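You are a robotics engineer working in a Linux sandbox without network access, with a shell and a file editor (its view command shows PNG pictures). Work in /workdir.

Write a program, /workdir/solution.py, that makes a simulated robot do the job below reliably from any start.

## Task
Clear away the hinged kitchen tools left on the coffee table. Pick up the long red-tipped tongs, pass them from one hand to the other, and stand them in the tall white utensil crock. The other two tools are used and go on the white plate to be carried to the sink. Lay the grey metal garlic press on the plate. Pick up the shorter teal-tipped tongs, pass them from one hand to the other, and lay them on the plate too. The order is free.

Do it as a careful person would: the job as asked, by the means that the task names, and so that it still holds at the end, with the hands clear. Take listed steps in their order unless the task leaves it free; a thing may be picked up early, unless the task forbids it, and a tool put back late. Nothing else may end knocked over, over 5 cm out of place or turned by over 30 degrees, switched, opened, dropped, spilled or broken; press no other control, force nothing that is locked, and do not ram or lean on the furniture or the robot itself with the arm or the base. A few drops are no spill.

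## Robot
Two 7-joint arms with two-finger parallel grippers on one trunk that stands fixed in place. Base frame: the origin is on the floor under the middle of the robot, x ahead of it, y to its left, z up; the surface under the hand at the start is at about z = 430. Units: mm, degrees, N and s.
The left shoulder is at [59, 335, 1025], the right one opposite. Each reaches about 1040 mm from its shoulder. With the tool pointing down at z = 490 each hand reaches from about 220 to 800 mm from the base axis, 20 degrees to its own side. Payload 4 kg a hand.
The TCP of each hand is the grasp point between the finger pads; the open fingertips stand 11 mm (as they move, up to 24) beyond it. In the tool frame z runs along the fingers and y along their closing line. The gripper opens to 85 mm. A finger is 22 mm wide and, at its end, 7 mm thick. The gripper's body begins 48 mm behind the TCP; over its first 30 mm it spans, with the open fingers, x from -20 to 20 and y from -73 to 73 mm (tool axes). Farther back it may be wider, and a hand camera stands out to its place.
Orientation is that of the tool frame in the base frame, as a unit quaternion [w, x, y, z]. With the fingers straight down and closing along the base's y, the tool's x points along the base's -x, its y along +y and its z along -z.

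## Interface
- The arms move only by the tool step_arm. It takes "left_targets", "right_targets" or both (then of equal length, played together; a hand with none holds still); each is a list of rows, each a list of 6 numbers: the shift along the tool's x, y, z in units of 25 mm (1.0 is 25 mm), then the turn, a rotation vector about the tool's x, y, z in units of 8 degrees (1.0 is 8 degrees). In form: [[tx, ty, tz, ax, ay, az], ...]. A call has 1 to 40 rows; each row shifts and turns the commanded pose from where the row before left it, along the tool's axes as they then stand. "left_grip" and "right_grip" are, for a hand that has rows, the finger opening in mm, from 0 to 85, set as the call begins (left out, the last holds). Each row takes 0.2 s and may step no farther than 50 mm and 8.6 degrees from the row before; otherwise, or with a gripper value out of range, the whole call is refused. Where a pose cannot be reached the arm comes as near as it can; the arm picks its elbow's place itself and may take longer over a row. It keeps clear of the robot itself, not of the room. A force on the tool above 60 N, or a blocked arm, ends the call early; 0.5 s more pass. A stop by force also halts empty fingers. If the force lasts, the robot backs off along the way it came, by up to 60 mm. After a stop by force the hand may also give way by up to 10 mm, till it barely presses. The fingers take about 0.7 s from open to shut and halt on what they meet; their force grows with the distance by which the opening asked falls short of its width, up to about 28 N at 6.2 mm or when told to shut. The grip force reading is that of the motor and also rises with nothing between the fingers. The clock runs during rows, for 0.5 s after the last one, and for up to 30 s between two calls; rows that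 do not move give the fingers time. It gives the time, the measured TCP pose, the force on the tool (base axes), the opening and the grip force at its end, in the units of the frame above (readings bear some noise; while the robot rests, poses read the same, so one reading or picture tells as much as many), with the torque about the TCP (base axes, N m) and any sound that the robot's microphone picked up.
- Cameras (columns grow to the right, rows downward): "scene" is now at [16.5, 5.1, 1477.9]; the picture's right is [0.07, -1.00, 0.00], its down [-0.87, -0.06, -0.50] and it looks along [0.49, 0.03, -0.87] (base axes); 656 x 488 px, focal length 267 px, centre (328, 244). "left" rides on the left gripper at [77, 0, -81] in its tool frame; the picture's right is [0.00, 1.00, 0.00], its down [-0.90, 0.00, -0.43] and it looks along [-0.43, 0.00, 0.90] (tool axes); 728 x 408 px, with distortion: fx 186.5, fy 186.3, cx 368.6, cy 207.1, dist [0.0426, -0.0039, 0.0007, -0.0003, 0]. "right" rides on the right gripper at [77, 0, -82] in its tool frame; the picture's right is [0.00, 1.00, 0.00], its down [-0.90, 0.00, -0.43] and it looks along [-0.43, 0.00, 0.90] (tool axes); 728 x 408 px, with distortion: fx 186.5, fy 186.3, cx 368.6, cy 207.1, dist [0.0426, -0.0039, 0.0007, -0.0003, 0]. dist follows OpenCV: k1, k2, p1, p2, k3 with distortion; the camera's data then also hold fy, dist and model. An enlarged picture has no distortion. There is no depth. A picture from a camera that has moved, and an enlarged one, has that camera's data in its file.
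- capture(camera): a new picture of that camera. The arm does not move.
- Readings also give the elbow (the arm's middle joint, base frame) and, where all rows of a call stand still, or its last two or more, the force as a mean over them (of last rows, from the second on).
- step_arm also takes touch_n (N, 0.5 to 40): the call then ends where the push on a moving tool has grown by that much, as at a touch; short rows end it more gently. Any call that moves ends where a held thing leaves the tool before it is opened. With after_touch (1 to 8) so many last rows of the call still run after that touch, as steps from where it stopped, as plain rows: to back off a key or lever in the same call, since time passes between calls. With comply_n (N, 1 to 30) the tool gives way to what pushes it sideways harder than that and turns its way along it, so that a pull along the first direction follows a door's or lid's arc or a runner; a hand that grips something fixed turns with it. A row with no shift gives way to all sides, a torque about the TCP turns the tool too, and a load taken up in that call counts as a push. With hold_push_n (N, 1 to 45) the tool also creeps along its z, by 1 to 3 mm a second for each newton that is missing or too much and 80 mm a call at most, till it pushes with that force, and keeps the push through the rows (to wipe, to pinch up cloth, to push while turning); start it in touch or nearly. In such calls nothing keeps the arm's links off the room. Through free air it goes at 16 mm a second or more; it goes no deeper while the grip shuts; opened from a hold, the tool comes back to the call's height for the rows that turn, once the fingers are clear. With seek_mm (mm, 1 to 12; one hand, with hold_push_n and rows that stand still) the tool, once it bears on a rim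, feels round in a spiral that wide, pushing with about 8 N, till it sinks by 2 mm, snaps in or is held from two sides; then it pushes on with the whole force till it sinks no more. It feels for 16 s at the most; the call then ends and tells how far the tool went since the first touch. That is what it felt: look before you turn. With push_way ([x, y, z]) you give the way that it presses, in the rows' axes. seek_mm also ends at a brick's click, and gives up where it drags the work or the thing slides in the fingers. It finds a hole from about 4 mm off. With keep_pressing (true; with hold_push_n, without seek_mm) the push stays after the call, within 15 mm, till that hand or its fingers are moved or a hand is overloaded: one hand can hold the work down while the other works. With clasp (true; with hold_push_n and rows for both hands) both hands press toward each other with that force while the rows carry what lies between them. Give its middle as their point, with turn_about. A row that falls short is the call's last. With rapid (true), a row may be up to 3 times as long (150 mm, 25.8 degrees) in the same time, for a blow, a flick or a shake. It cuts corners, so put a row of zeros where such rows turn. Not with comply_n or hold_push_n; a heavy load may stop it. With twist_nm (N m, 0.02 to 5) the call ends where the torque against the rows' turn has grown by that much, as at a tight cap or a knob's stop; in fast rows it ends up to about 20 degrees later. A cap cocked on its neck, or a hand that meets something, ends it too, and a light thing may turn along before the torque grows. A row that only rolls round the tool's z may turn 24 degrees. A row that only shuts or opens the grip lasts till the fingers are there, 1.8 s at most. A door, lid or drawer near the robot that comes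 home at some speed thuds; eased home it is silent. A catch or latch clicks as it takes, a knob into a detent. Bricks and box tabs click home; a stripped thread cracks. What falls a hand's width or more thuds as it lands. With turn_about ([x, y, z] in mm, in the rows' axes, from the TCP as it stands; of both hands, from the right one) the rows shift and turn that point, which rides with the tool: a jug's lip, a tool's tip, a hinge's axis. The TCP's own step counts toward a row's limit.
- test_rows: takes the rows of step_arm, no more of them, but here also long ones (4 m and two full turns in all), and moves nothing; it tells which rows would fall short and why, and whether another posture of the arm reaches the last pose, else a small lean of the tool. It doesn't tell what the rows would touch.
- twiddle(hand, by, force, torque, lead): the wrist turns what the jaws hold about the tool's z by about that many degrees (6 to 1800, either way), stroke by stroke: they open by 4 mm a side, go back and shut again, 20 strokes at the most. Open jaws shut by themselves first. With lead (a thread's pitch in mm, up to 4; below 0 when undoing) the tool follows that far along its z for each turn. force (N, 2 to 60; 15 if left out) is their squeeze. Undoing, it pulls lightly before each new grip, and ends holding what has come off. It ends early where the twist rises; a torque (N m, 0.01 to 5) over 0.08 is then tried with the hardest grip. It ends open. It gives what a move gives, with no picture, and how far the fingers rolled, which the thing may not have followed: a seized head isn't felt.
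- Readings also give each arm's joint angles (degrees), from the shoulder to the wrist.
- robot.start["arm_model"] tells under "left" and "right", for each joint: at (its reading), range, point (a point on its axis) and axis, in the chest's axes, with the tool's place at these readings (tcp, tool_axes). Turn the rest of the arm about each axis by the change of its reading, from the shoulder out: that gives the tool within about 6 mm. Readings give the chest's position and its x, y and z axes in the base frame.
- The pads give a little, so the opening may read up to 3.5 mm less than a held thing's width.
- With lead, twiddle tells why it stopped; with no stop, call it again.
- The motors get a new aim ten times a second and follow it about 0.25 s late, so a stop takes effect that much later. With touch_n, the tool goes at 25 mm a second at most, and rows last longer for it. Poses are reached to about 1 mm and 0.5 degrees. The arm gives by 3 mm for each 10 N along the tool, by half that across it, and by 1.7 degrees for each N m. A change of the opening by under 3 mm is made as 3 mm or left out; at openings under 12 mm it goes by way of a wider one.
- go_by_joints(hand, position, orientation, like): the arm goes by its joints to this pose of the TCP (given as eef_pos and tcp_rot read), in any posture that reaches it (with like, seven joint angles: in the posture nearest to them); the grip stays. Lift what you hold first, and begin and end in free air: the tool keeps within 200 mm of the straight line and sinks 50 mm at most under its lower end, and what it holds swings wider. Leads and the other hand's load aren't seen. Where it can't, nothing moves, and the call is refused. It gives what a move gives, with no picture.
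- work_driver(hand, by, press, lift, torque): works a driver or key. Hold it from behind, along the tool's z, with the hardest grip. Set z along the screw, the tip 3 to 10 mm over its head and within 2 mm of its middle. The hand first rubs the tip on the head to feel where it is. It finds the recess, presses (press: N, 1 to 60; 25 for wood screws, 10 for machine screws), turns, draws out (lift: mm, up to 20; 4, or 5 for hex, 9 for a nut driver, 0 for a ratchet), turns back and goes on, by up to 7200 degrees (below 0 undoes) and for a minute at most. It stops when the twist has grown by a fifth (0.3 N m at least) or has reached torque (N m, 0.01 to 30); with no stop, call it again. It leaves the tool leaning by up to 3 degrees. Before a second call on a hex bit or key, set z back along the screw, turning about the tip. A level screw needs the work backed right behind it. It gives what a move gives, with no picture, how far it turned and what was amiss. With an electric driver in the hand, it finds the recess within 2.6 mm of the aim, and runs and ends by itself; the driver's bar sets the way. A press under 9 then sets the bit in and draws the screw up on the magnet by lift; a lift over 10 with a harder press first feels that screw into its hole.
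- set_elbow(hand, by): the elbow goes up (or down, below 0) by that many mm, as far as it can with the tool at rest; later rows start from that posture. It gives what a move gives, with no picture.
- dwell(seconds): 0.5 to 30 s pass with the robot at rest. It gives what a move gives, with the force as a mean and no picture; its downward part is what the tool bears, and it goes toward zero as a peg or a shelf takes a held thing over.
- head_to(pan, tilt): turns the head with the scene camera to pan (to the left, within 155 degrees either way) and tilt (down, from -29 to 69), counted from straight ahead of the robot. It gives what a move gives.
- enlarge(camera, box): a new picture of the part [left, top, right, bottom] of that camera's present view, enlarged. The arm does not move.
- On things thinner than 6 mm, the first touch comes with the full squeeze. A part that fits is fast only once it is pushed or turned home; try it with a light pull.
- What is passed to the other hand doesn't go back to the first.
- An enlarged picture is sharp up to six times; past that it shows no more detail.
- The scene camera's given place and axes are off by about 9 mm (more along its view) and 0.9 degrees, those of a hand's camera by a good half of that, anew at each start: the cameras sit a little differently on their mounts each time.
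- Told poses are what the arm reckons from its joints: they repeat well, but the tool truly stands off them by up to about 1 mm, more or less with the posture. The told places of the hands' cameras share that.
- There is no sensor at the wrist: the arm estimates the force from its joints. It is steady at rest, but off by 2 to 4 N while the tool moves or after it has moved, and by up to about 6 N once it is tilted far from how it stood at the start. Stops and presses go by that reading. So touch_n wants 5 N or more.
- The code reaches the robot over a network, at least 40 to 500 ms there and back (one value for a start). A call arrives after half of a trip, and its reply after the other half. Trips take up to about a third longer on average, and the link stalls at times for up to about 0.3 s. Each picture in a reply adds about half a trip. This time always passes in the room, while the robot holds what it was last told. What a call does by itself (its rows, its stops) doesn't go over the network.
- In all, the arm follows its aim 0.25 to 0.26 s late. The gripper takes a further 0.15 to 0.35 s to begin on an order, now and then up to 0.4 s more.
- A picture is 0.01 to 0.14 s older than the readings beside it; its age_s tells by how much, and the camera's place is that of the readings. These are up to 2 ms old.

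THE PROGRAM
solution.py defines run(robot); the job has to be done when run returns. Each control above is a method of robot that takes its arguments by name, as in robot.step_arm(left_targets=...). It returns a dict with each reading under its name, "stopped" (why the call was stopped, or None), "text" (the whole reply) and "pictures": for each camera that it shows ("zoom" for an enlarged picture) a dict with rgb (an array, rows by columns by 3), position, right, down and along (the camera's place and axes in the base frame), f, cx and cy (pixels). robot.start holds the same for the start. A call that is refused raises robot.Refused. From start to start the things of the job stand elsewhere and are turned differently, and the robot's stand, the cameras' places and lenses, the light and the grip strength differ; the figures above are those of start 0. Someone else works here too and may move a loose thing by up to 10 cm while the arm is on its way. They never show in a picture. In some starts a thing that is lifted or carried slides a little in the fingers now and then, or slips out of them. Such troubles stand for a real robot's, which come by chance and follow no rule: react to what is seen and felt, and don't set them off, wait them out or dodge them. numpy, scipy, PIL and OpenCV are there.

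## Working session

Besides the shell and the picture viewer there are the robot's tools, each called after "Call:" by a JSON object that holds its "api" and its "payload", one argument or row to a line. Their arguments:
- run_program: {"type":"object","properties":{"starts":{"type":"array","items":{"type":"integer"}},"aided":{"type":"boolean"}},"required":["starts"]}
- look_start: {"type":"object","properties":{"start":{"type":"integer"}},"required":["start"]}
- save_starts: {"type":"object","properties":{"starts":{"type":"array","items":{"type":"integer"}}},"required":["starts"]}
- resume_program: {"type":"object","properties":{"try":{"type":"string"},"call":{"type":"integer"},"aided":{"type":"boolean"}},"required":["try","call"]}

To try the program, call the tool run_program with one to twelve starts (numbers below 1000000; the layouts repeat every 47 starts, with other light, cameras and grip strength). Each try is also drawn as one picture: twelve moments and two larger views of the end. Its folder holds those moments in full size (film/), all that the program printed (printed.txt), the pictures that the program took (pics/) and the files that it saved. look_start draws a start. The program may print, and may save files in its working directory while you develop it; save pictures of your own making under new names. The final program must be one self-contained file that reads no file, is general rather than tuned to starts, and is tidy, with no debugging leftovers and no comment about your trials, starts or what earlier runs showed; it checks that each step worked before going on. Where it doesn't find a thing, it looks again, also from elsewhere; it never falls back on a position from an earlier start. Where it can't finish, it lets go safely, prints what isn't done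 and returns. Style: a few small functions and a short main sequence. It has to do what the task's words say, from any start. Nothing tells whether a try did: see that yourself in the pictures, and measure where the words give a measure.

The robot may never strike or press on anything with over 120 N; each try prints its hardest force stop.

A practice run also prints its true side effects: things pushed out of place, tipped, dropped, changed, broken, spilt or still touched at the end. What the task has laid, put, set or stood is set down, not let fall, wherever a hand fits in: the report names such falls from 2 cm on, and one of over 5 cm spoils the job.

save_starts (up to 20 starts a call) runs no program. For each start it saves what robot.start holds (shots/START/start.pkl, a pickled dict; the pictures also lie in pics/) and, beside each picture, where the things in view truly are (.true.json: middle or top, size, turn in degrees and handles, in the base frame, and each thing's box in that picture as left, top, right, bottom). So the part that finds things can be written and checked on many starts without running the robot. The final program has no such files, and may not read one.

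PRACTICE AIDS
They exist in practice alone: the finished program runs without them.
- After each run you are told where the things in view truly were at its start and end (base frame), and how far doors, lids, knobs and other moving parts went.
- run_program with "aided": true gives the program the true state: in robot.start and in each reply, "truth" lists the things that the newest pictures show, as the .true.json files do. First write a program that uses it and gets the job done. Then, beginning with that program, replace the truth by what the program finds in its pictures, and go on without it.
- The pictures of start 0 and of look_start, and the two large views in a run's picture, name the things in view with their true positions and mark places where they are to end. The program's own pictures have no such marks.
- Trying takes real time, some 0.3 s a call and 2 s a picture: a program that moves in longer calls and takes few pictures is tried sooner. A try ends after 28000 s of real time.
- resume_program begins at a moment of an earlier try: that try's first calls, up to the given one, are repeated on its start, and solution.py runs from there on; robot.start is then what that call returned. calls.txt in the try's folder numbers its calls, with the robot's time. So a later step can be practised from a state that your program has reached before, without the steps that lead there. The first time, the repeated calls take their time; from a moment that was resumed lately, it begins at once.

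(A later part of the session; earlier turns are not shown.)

View /workdir/dev/m.png

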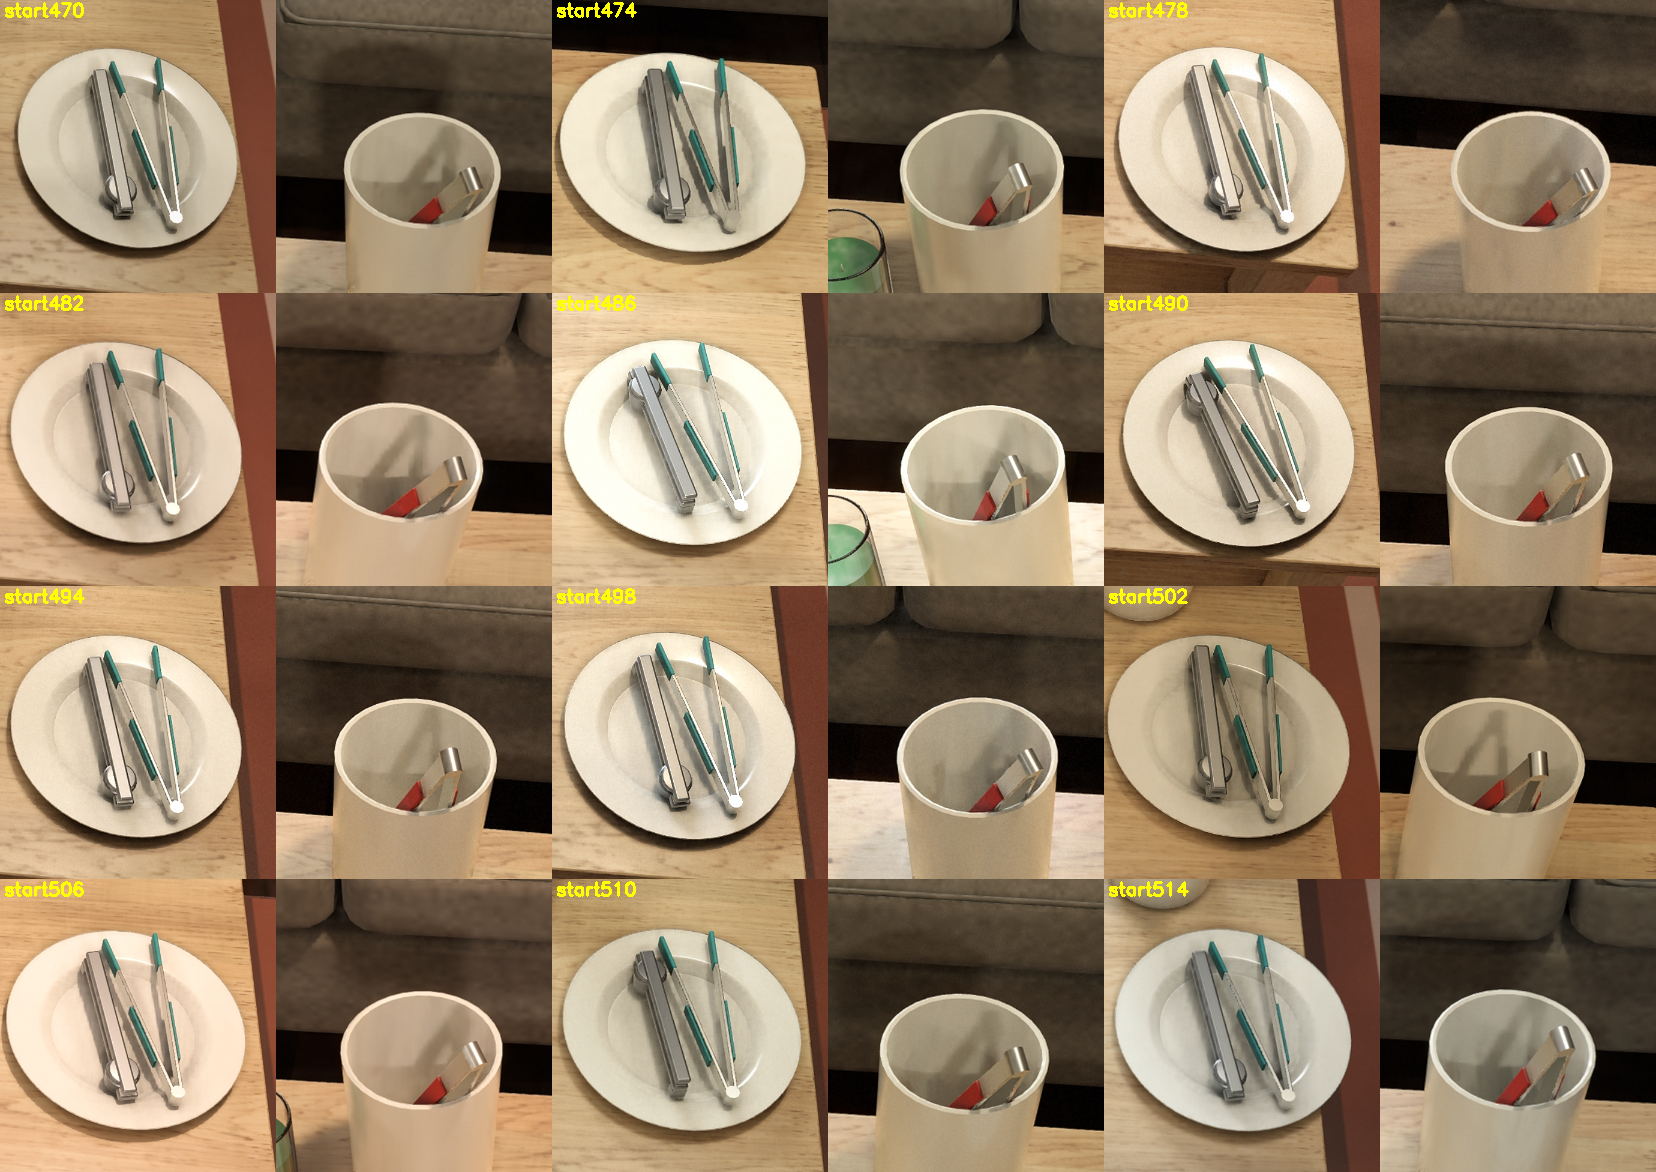

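Call:
{"api": "run_program", "payload": {
  "starts": [471,475,479,483,487,491,495,499,503,507,511,515]
}}

```text
start 471: the program ran to its end; ended at 232 s after 138 calls; force stops 0; side effects: none; picture: runs/025_start471/film.png
truly, at the start (base frame, mm): kitchen tongs middle [629.0, 226.0, 439.0], turned -172.0 degrees; utensil crock middle [914.0, 154.0, 515.0], turned 10.0 degrees; garlic press middle [611.0, 51.0, 442.0], turned 90.0 degrees; serving plate middle [699.0, -190.0, 442.0], turned -31.0 degrees; pastry tongs middle [729.0, 322.0, 439.0], turned 177.0 degrees; book Country Kitchens middle [590.0, 551.0, 442.0], turned 84.0 degrees; pastry tongs arm middle [700.0, 321.0, 439.0], turned to -0.0 degrees (shut 0.0, open 14.0); succulent middle [800.0, 541.0, 482.0], turned 0.0 degrees
truly, at the end (base frame, mm): kitchen tongs middle [898.0, 128.0, 557.0], turned 121.0 degrees; utensil crock middle [914.0, 154.0, 515.0], turned 10.0 degrees; garlic press middle [701.0, -169.0, 452.0], turned 102.0 degrees; serving plate middle [699.0, -190.0, 442.0], turned -31.0 degrees; pastry tongs middle [701.0, -208.0, 459.0], turned -77.0 degrees; book Country Kitchens middle [590.0, 551.0, 442.0], turned 84.0 degrees; succulent middle [800.0, 541.0, 482.0], turned 0.0 degrees
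truly, parts that move: pastry tongs arm turns from 0 (shut) to 14 (open) degrees: -0 at the start, -0 to 13.5 on the way, -0 at the end; kitchen tongs arm turns from 0 (shut) to 14 (open) degrees: -0 at the start, -0 to 13.5 on the way, -0 at the end; garlic press lever turns from 0 (shut) to 150 (open) degrees: -0 at the start, -0 to -0 on the way, -0 at the end
All three tools are cleared away.

start 475: the program ran to its end; ended at 256 s after 135 calls; force stops 0; side effects: none; picture: runs/025_start475/film.png
truly, at the start (base frame, mm): kitchen tongs middle [670.0, 152.0, 439.0], turned -11.0 degrees; utensil crock middle [922.0, 103.0, 515.0], turned 11.0 degrees; garlic press middle [573.0, -58.0, 442.0], turned -79.0 degrees; serving plate middle [842.0, -234.0, 442.0], turned 6.0 degrees; pastry tongs middle [520.0, 124.0, 439.0], turned 130.0 degrees; garlic press lever middle [555.0, -62.0, 457.0], turned to -0.0 degrees (shut 0.0, open 150.0)
truly, at the end (base frame, mm): kitchen tongs middle [905.0, 79.0, 557.0], turned 118.0 degrees; utensil crock middle [922.0, 103.0, 515.0], turned 11.0 degrees; garlic press middle [836.0, -216.0, 451.0], turned -83.0 degrees; serving plate middle [843.0, -234.0, 442.0], turned 5.0 degrees; pastry tongs middle [852.0, -258.0, 459.0], turned -73.0 degrees; book Country Kitchens middle [645.0, 460.0, 442.0], turned 84.0 degrees
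truly, parts that move: garlic press lever turns from 0 (shut) to 150 (open) degrees: -0 at the start, -0 to -0 on the way, -0 at the end; kitchen tongs arm turns from 0 (shut) to 14 (open) degrees: -0 at the start, -0 to 13.5 on the way, -0 at the end; pastry tongs arm turns from 0 (shut) to 14 (open) degrees: -0 at the start, -0 to 13.5 on the way, -0 at the end
All three tools are cleared away.

start 479: the program ran to its end; ended at 242 s after 138 calls; force stops 0; side effects: none; picture: runs/025_start479/film.png
truly, at the start (base frame, mm): kitchen tongs middle [672.0, 300.0, 439.0], turned 86.0 degrees; utensil crock middle [929.0, 94.0, 515.0], turned 2.0 degrees; garlic press middle [710.0, 112.0, 442.0], turned 142.0 degrees; serving plate middle [688.0, -168.0, 442.0], turned -83.0 degrees; pastry tongs middle [533.0, 132.0, 439.0], turned -137.0 degrees
truly, at the end (base frame, mm): kitchen tongs middle [915.0, 68.0, 557.0], turned 123.0 degrees; utensil crock middle [929.0, 94.0, 515.0], turned 2.0 degrees; garlic press middle [683.0, -148.0, 452.0], turned 105.0 degrees; serving plate middle [688.0, -168.0, 442.0], turned -83.0 degrees; pastry tongs middle [689.0, -184.0, 459.0], turned -75.0 degrees; book Country Kitchens middle [652.0, 510.0, 442.0], turned 84.0 degrees
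truly, parts that move: kitchen tongs arm turns from 0 (shut) to 14 (open) degrees: -0 at the start, -0 to 13.5 on the way, -0 at the end; garlic press lever turns from 0 (shut) to 150 (open) degrees: -0 at the start, -0 to -0 on the way, -0 at the end; pastry tongs arm turns from 0 (shut) to 14 (open) degrees: -0 at the start, -0 to 13.5 on the way, -0 at the end
All three tools are cleared away.

start 483: the program ran to its end; ended at 270 s after 139 calls; force stops 0; side effects: none; picture: runs/025_start483/film.png
truly, at the start (base frame, mm): kitchen tongs middle [565.0, 292.0, 439.0], turned 81.0 degrees; utensil crock middle [770.0, 143.0, 515.0], turned 109.0 degrees; garlic press middle [611.0, 2.0, 442.0], turned 90.0 degrees; serving plate middle [702.0, -218.0, 442.0], turned -128.0 degrees; pastry tongs middle [504.0, 138.0, 439.0], turned 85.0 degrees
truly, at the end (base frame, mm): kitchen tongs middle [757.0, 116.0, 557.0], turned 126.0 degrees; utensil crock middle [770.0, 143.0, 515.0], turned 109.0 degrees; garlic press middle [699.0, -193.0, 452.0], turned 101.0 degrees; serving plate middle [702.0, -218.0, 442.0], turned -128.0 degrees; pastry tongs middle [697.0, -233.0, 459.0], turned -79.0 degrees; book Country Kitchens middle [590.0, 502.0, 442.0], turned 84.0 degrees; succulent middle [800.0, 492.0, 482.0], turned 0.0 degrees; pastry tongs arm middle [705.0, -260.0, 460.0], turned to -0.0 degrees (shut 0.0, open 14.0)
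truly, parts that move: kitchen tongs arm turns from 0 (shut) to 14 (open) degrees: -0 at the start, -0 to 13.5 on the way, -0 at the end; pastry tongs arm turns from 0 (shut) to 14 (open) degrees: -0 at the start, -0 to 13.5 on the way, -0 at the end; garlic press lever turns from 0 (shut) to 150 (open) degrees: -0 at the start, -0 to -0 on the way, -0 at the end
All three tools are cleared away.

start 487: the program ran to its end; ended at 245 s after 138 calls; force stops 0; side effects: none; picture: runs/025_start487/film.png
truly, at the start (base frame, mm): kitchen tongs middle [658.0, 198.0, 439.0], turned 6.0 degrees; utensil crock middle [882.0, 33.0, 515.0], turned -100.0 degrees; garlic press middle [497.0, 91.0, 437.0], turned 89.0 degrees; serving plate middle [639.0, -154.0, 442.0], turned 98.0 degrees; pastry tongs middle [477.0, 295.0, 439.0], turned -176.0 degrees
truly, at the end (base frame, mm): kitchen tongs middle [863.0, 10.0, 557.0], turned 112.0 degrees; utensil crock middle [882.0, 33.0, 515.0], turned -100.0 degrees; garlic press middle [631.0, -133.0, 453.0], turned 107.0 degrees; serving plate middle [639.0, -154.0, 442.0], turned 98.0 degrees; pastry tongs middle [640.0, -169.0, 459.0], turned -73.0 degrees; book Country Kitchens middle [537.0, 560.0, 442.0], turned 84.0 degrees; succulent middle [747.0, 550.0, 482.0], turned 0.0 degrees
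truly, parts that move: pastry tongs arm turns from 0 (shut) to 14 (open) degrees: -0 at the start, -0 to 13.5 on the way, -0 at the end; garlic press lever turns from 0 (shut) to 150 (open) degrees: -0 at the start, -0 to 0.1 on the way, -0 at the end; kitchen tongs arm turns from 0 (shut) to 14 (open) degrees: -0 at the start, -0 to 13.5 on the way, -0 at the end
All three tools are cleared away.

start 491: the program ran to its end; ended at 281 s after 159 calls; force stops 0; side effects: none; picture: runs/025_start491/film.png
truly, at the start (base frame, mm): kitchen tongs middle [774.0, 154.0, 439.0], turned -87.0 degrees; utensil crock middle [798.0, 4.0, 515.0], turned 46.0 degrees; garlic press middle [606.0, -25.0, 442.0], turned -67.0 degrees; serving plate middle [820.0, -257.0, 442.0], turned -94.0 degrees; pastry tongs middle [725.0, 253.0, 439.0], turned 86.0 degrees; garlic press lever middle [589.0, -32.0, 457.0], turned to -0.0 degrees (shut 0.0, open 150.0)
truly, at the end (base frame, mm): kitchen tongs middle [778.0, -18.0, 557.0], turned 111.0 degrees; utensil crock middle [798.0, 4.0, 515.0], turned 47.0 degrees; garlic press middle [816.0, -237.0, 452.0], turned -85.0 degrees; serving plate middle [820.0, -257.0, 442.0], turned -94.0 degrees; pastry tongs middle [823.0, -281.0, 459.0], turned -84.0 degrees; book Country Kitchens middle [640.0, 475.0, 442.0], turned 84.0 degrees
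truly, parts that move: garlic press lever turns from 0 (shut) to 150 (open) degrees: -0 at the start, -0 to -0 on the way, -0 at the end; kitchen tongs arm turns from 0 (shut) to 14 (open) degrees: -0 at the start, -0 to 13.5 on the way, -0 at the end; pastry tongs arm turns from 0 (shut) to 14 (open) degrees: -0 at the start, -0 to 13.5 on the way, -0 at the end
All three tools are cleared away.

start 495: the program ran to its end; ended at 319 s after 179 calls; force stops 0; side effects: none; picture: runs/025_start495/film.png
truly, at the start (base frame, mm): kitchen tongs middle [738.0, 225.0, 439.0], turned 0.0 degrees; utensil crock middle [907.0, 120.0, 515.0], turned -41.0 degrees; garlic press middle [868.0, -92.0, 442.0], turned -46.0 degrees; serving plate middle [603.0, -208.0, 442.0], turned -98.0 degrees; pastry tongs middle [599.0, 258.0, 439.0], turned 97.0 degrees
truly, at the end (base frame, mm): kitchen tongs middle [894.0, 92.0, 557.0], turned 125.0 degrees; utensil crock middle [907.0, 120.0, 515.0], turned -41.0 degrees; garlic press middle [598.0, -187.0, 452.0], turned -78.0 degrees; serving plate middle [603.0, -208.0, 442.0], turned -98.0 degrees; pastry tongs middle [607.0, -227.0, 459.0], turned -77.0 degrees; book Country Kitchens middle [673.0, 510.0, 442.0], turned 84.0 degrees; pastry tongs arm middle [616.0, -254.0, 460.0], turned to -0.0 degrees (shut 0.0, open 14.0); garlic press lever middle [579.0, -192.0, 465.0], turned to -0.0 degrees (shut 0.0, open 150.0)
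truly, parts that move: pastry tongs arm turns from 0 (shut) to 14 (open) degrees: -0 at the start, -0 to 13.5 on the way, -0 at the end; kitchen tongs arm turns from 0 (shut) to 14 (open) degrees: -0 at the start, -0 to 13.5 on the way, -0 at the end; garlic press lever turns from 0 (shut) to 150 (open) degrees: -0 at the start, -0 to -0 on the way, -0 at the end
All three tools are cleared away.

start 499: the program ran to its end; ended at 267 s after 160 calls; force stops 0; side effects: none; picture: runs/025_start499/film.png
truly, at the start (base frame, mm): kitchen tongs middle [732.0, 175.0, 439.0], turned 0.0 degrees; utensil crock middle [880.0, 31.0, 515.0], turned -51.0 degrees; garlic press middle [666.0, -38.0, 442.0], turned 101.0 degrees; serving plate middle [634.0, -271.0, 442.0], turned 92.0 degrees; pastry tongs middle [549.0, 149.0, 439.0], turned 172.0 degrees; pastry tongs arm middle [521.0, 151.0, 439.0], turned to -0.0 degrees (shut 0.0, open 14.0); garlic press lever middle [684.0, -34.0, 457.0], turned to -0.0 degrees (shut 0.0, open 150.0)
truly, at the end (base frame, mm): kitchen tongs middle [858.0, 5.0, 560.0], turned 116.0 degrees; utensil crock middle [880.0, 31.0, 515.0], turned -51.0 degrees; garlic press middle [629.0, -249.0, 453.0], turned 96.0 degrees; serving plate middle [634.0, -271.0, 442.0], turned 92.0 degrees; pastry tongs middle [633.0, -287.0, 459.0], turned -83.0 degrees; book Country Kitchens middle [667.0, 460.0, 442.0], turned 84.0 degrees; pastry tongs arm middle [638.0, -314.0, 460.0], turned to -0.0 degrees (shut 0.0, open 14.0); garlic press lever middle [648.0, -248.0, 466.0], turned to -0.0 degrees (shut 0.0, open 150.0)
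truly, parts that move: pastry tongs arm turns from 0 (shut) to 14 (open) degrees: -0 at the start, -0 to 13.5 on the way, -0 at the end; garlic press lever turns from 0 (shut) to 150 (open) degrees: -0 at the start, -0 to -0 on the way, -0 at the end; kitchen tongs arm turns from 0 (shut) to 14 (open) degrees: -0 at the start, -0 to 13.5 on the way, -0 at the end
the red tongs slipped out of the left hand
All three tools are cleared away.

start 503: the program ran to its end; ended at 289 s after 187 calls; force stops 0; side effects: none; picture: runs/025_start503/film.png
truly, at the start (base frame, mm): kitchen tongs middle [748.0, 206.0, 439.0], turned 11.0 degrees; utensil crock middle [902.0, 149.0, 515.0], turned 105.0 degrees; garlic press middle [493.0, 73.0, 442.0], turned 54.0 degrees; serving plate middle [749.0, -212.0, 442.0], turned 31.0 degrees; pastry tongs middle [486.0, 283.0, 439.0], turned 28.0 degrees
truly, at the end (base frame, mm): kitchen tongs middle [887.0, 123.0, 557.0], turned 123.0 degrees; utensil crock middle [902.0, 149.0, 515.0], turned 105.0 degrees; garlic press middle [745.0, -191.0, 452.0], turned 100.0 degrees; serving plate middle [749.0, -212.0, 442.0], turned 31.0 degrees; pastry tongs middle [748.0, -228.0, 459.0], turned -79.0 degrees; book Country Kitchens middle [658.0, 510.0, 442.0], turned 84.0 degrees
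truly, parts that move: pastry tongs arm turns from 0 (shut) to 14 (open) degrees: -0 at the start, -0 to 13.5 on the way, -0 at the end; garlic press lever turns from 0 (shut) to 150 (open) degrees: -0 at the start, -0 to -0 on the way, -0 at the end; kitchen tongs arm turns from 0 (shut) to 14 (open) degrees: -0 at the start, -0 to 13.5 on the way, -0 at the end
the red tongs slipped out of the left hand
All three tools are cleared away.

start 507: the program ran to its end; ended at 232 s after 138 calls; force stops 0; side effects: none; picture: runs/025_start507/film.png
truly, at the start (base frame, mm): kitchen tongs middle [598.0, 262.0, 439.0], turned -6.0 degrees; utensil crock middle [802.0, 124.0, 515.0], turned -96.0 degrees; garlic press middle [501.0, -43.0, 442.0], turned 176.0 degrees; serving plate middle [868.0, -218.0, 442.0], turned 108.0 degrees; pastry tongs middle [448.0, 167.0, 439.0], turned -3.0 degrees
truly, at the end (base frame, mm): kitchen tongs middle [791.0, 96.0, 557.0], turned 128.0 degrees; utensil crock middle [802.0, 124.0, 515.0], turned -96.0 degrees; garlic press middle [868.0, -199.0, 452.0], turned 98.0 degrees; serving plate middle [868.0, -218.0, 442.0], turned 108.0 degrees; pastry tongs middle [872.0, -234.0, 459.0], turned -82.0 degrees; book Country Kitchens middle [624.0, 510.0, 442.0], turned 84.0 degrees
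truly, parts that move: kitchen tongs arm turns from 0 (shut) to 14 (open) degrees: -0 at the start, -0 to 13.5 on the way, -0 at the end; pastry tongs arm turns from 0 (shut) to 14 (open) degrees: -0 at the start, -0 to 13.5 on the way, -0 at the end; garlic press lever turns from 0 (shut) to 150 (open) degrees: -0 at the start, -0 to -0 on the way, -0 at the end
All three tools are cleared away.

start 511: the program ran to its end; ended at 302 s after 158 calls; force stops 0; side effects: none; picture: runs/025_start511/film.png
truly, at the start (base frame, mm): kitchen tongs middle [765.0, 180.0, 439.0], turned 179.0 degrees; utensil crock middle [896.0, -42.0, 515.0], turned -153.0 degrees; garlic press middle [558.0, 0.0, 442.0], turned 72.0 degrees; serving plate middle [616.0, -292.0, 442.0], turned -103.0 degrees; pastry tongs middle [525.0, 197.0, 439.0], turned 126.0 degrees; pastry tongs arm middle [507.0, 219.0, 439.0], turned to -0.0 degrees (shut 0.0, open 14.0); kitchen tongs arm middle [730.0, 179.0, 439.0], turned to -0.0 degrees (shut 0.0, open 14.0); book Country Kitchens middle [590.0, 400.0, 442.0], turned 84.0 degrees; garlic press lever middle [575.0, -6.0, 457.0], turned to -0.0 degrees (shut 0.0, open 150.0)
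truly, at the end (base frame, mm): kitchen tongs middle [873.0, -64.0, 558.0], turned 109.0 degrees; utensil crock middle [896.0, -42.0, 515.0], turned -153.0 degrees; garlic press middle [620.0, -270.0, 453.0], turned -86.0 degrees; serving plate middle [616.0, -292.0, 442.0], turned -103.0 degrees; pastry tongs middle [615.0, -308.0, 459.0], turned -85.0 degrees; book Country Kitchens middle [590.0, 400.0, 442.0], turned 84.0 degrees; pastry tongs arm middle [619.0, -336.0, 460.0], turned to -0.0 degrees (shut 0.0, open 14.0); garlic press lever middle [601.0, -272.0, 466.0], turned to -0.0 degrees (shut 0.0, open 150.0)
truly, parts that move: pastry tongs arm turns from 0 (shut) to 14 (open) degrees: -0 at the start, -0 to 13.5 on the way, -0 at the end; kitchen tongs arm turns from 0 (shut) to 14 (open) degrees: -0 at the start, -0 to 13.5 on the way, -0 at the end; garlic press lever turns from 0 (shut) to 150 (open) degrees: -0 at the start, -0 to -0 on the way, -0 at the end
All three tools are cleared away.

start 515: the program ran to its end; ended at 245 s after 139 calls; force stops 0; side effects: none; picture: runs/025_start515/film.png
truly, at the start (base frame, mm): kitchen tongs middle [633.0, 160.0, 439.0], turned 90.0 degrees; utensil crock middle [914.0, 106.0, 515.0], turned 145.0 degrees; garlic press middle [618.0, 43.0, 442.0], turned -68.0 degrees; serving plate middle [560.0, -226.0, 442.0], turned -159.0 degrees; pastry tongs middle [548.0, 334.0, 439.0], turned -116.0 degrees; book Country Kitchens middle [646.0, 510.0, 442.0], turned 84.0 degrees; pastry tongs arm middle [538.0, 308.0, 439.0], turned to -0.0 degrees (shut 0.0, open 14.0); succulent middle [856.0, 500.0, 482.0], turned 0.0 degrees; garlic press lever middle [601.0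, 36.0, 457.0], turned to -0.0 degrees (shut 0.0, open 150.0)
truly, at the end (base frame, mm): kitchen tongs middle [901.0, 79.0, 557.0], turned 124.0 degrees; utensil crock middle [914.0, 106.0, 515.0], turned 145.0 degrees; garlic press middle [552.0, -205.0, 452.0], turned -77.0 degrees; serving plate middle [560.0, -226.0, 442.0], turned -159.0 degrees; pastry tongs middle [566.0, -242.0, 459.0], turned -78.0 degrees; book Country Kitchens middle [646.0, 510.0, 442.0], turned 84.0 degrees; pastry tongs arm middle [574.0, -269.0, 460.0], turned to -0.0 degrees (shut 0.0, open 14.0); garlic press lever middle [534.0, -210.0, 465.0], turned to -0.0 degrees (shut 0.0, open 150.0)
truly, parts that move: pastry tongs arm turns from 0 (shut) to 14 (open) degrees: -0 at the start, -0 to 13.5 on the way, -0 at the end; garlic press lever turns from 0 (shut) to 150 (open) degrees: -0 at the start, -0 to -0 on the way, -0 at the end; kitchen tongs arm turns from 0 (shut) to 14 (open) degrees: -0 at the start, -0 to 13.5 on the way, -0 at the end
All three tools are cleared away.
```

```bash
cd /workdir && ls && cat dev/ends2.py && python3 dev/ends2.py 025 && cmp solution.py old/solution_023.py && echo same
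```

```text
__pycache__
dev
old
pics
runs
shots
solution.py
src
start0
import sys,glob,os,cv2,numpy as np
ims=[]
for d in sorted(glob.glob(f'/workdir/runs/{sys.argv[1]}*')):
    Z=[f for f in sorted(glob.glob(d+'/pics/*zoom*')) if not f.endswith('json')][-2:]
    im=np.hstack([cv2.resize(cv2.imread(f)[:,100:560],(276,293)) for f in Z]); cv2.putText(im,d.split('_')[-1],(4,16),0,.6,(0,255,255),2); ims.append(im)
while len(ims)%3: ims.append(ims[0]*0)
cv2.imwrite('/workdir/dev/m.png',np.vstack([np.hstack(ims[i:i+3]) for i in range(0,len(ims),3)]))
same
```

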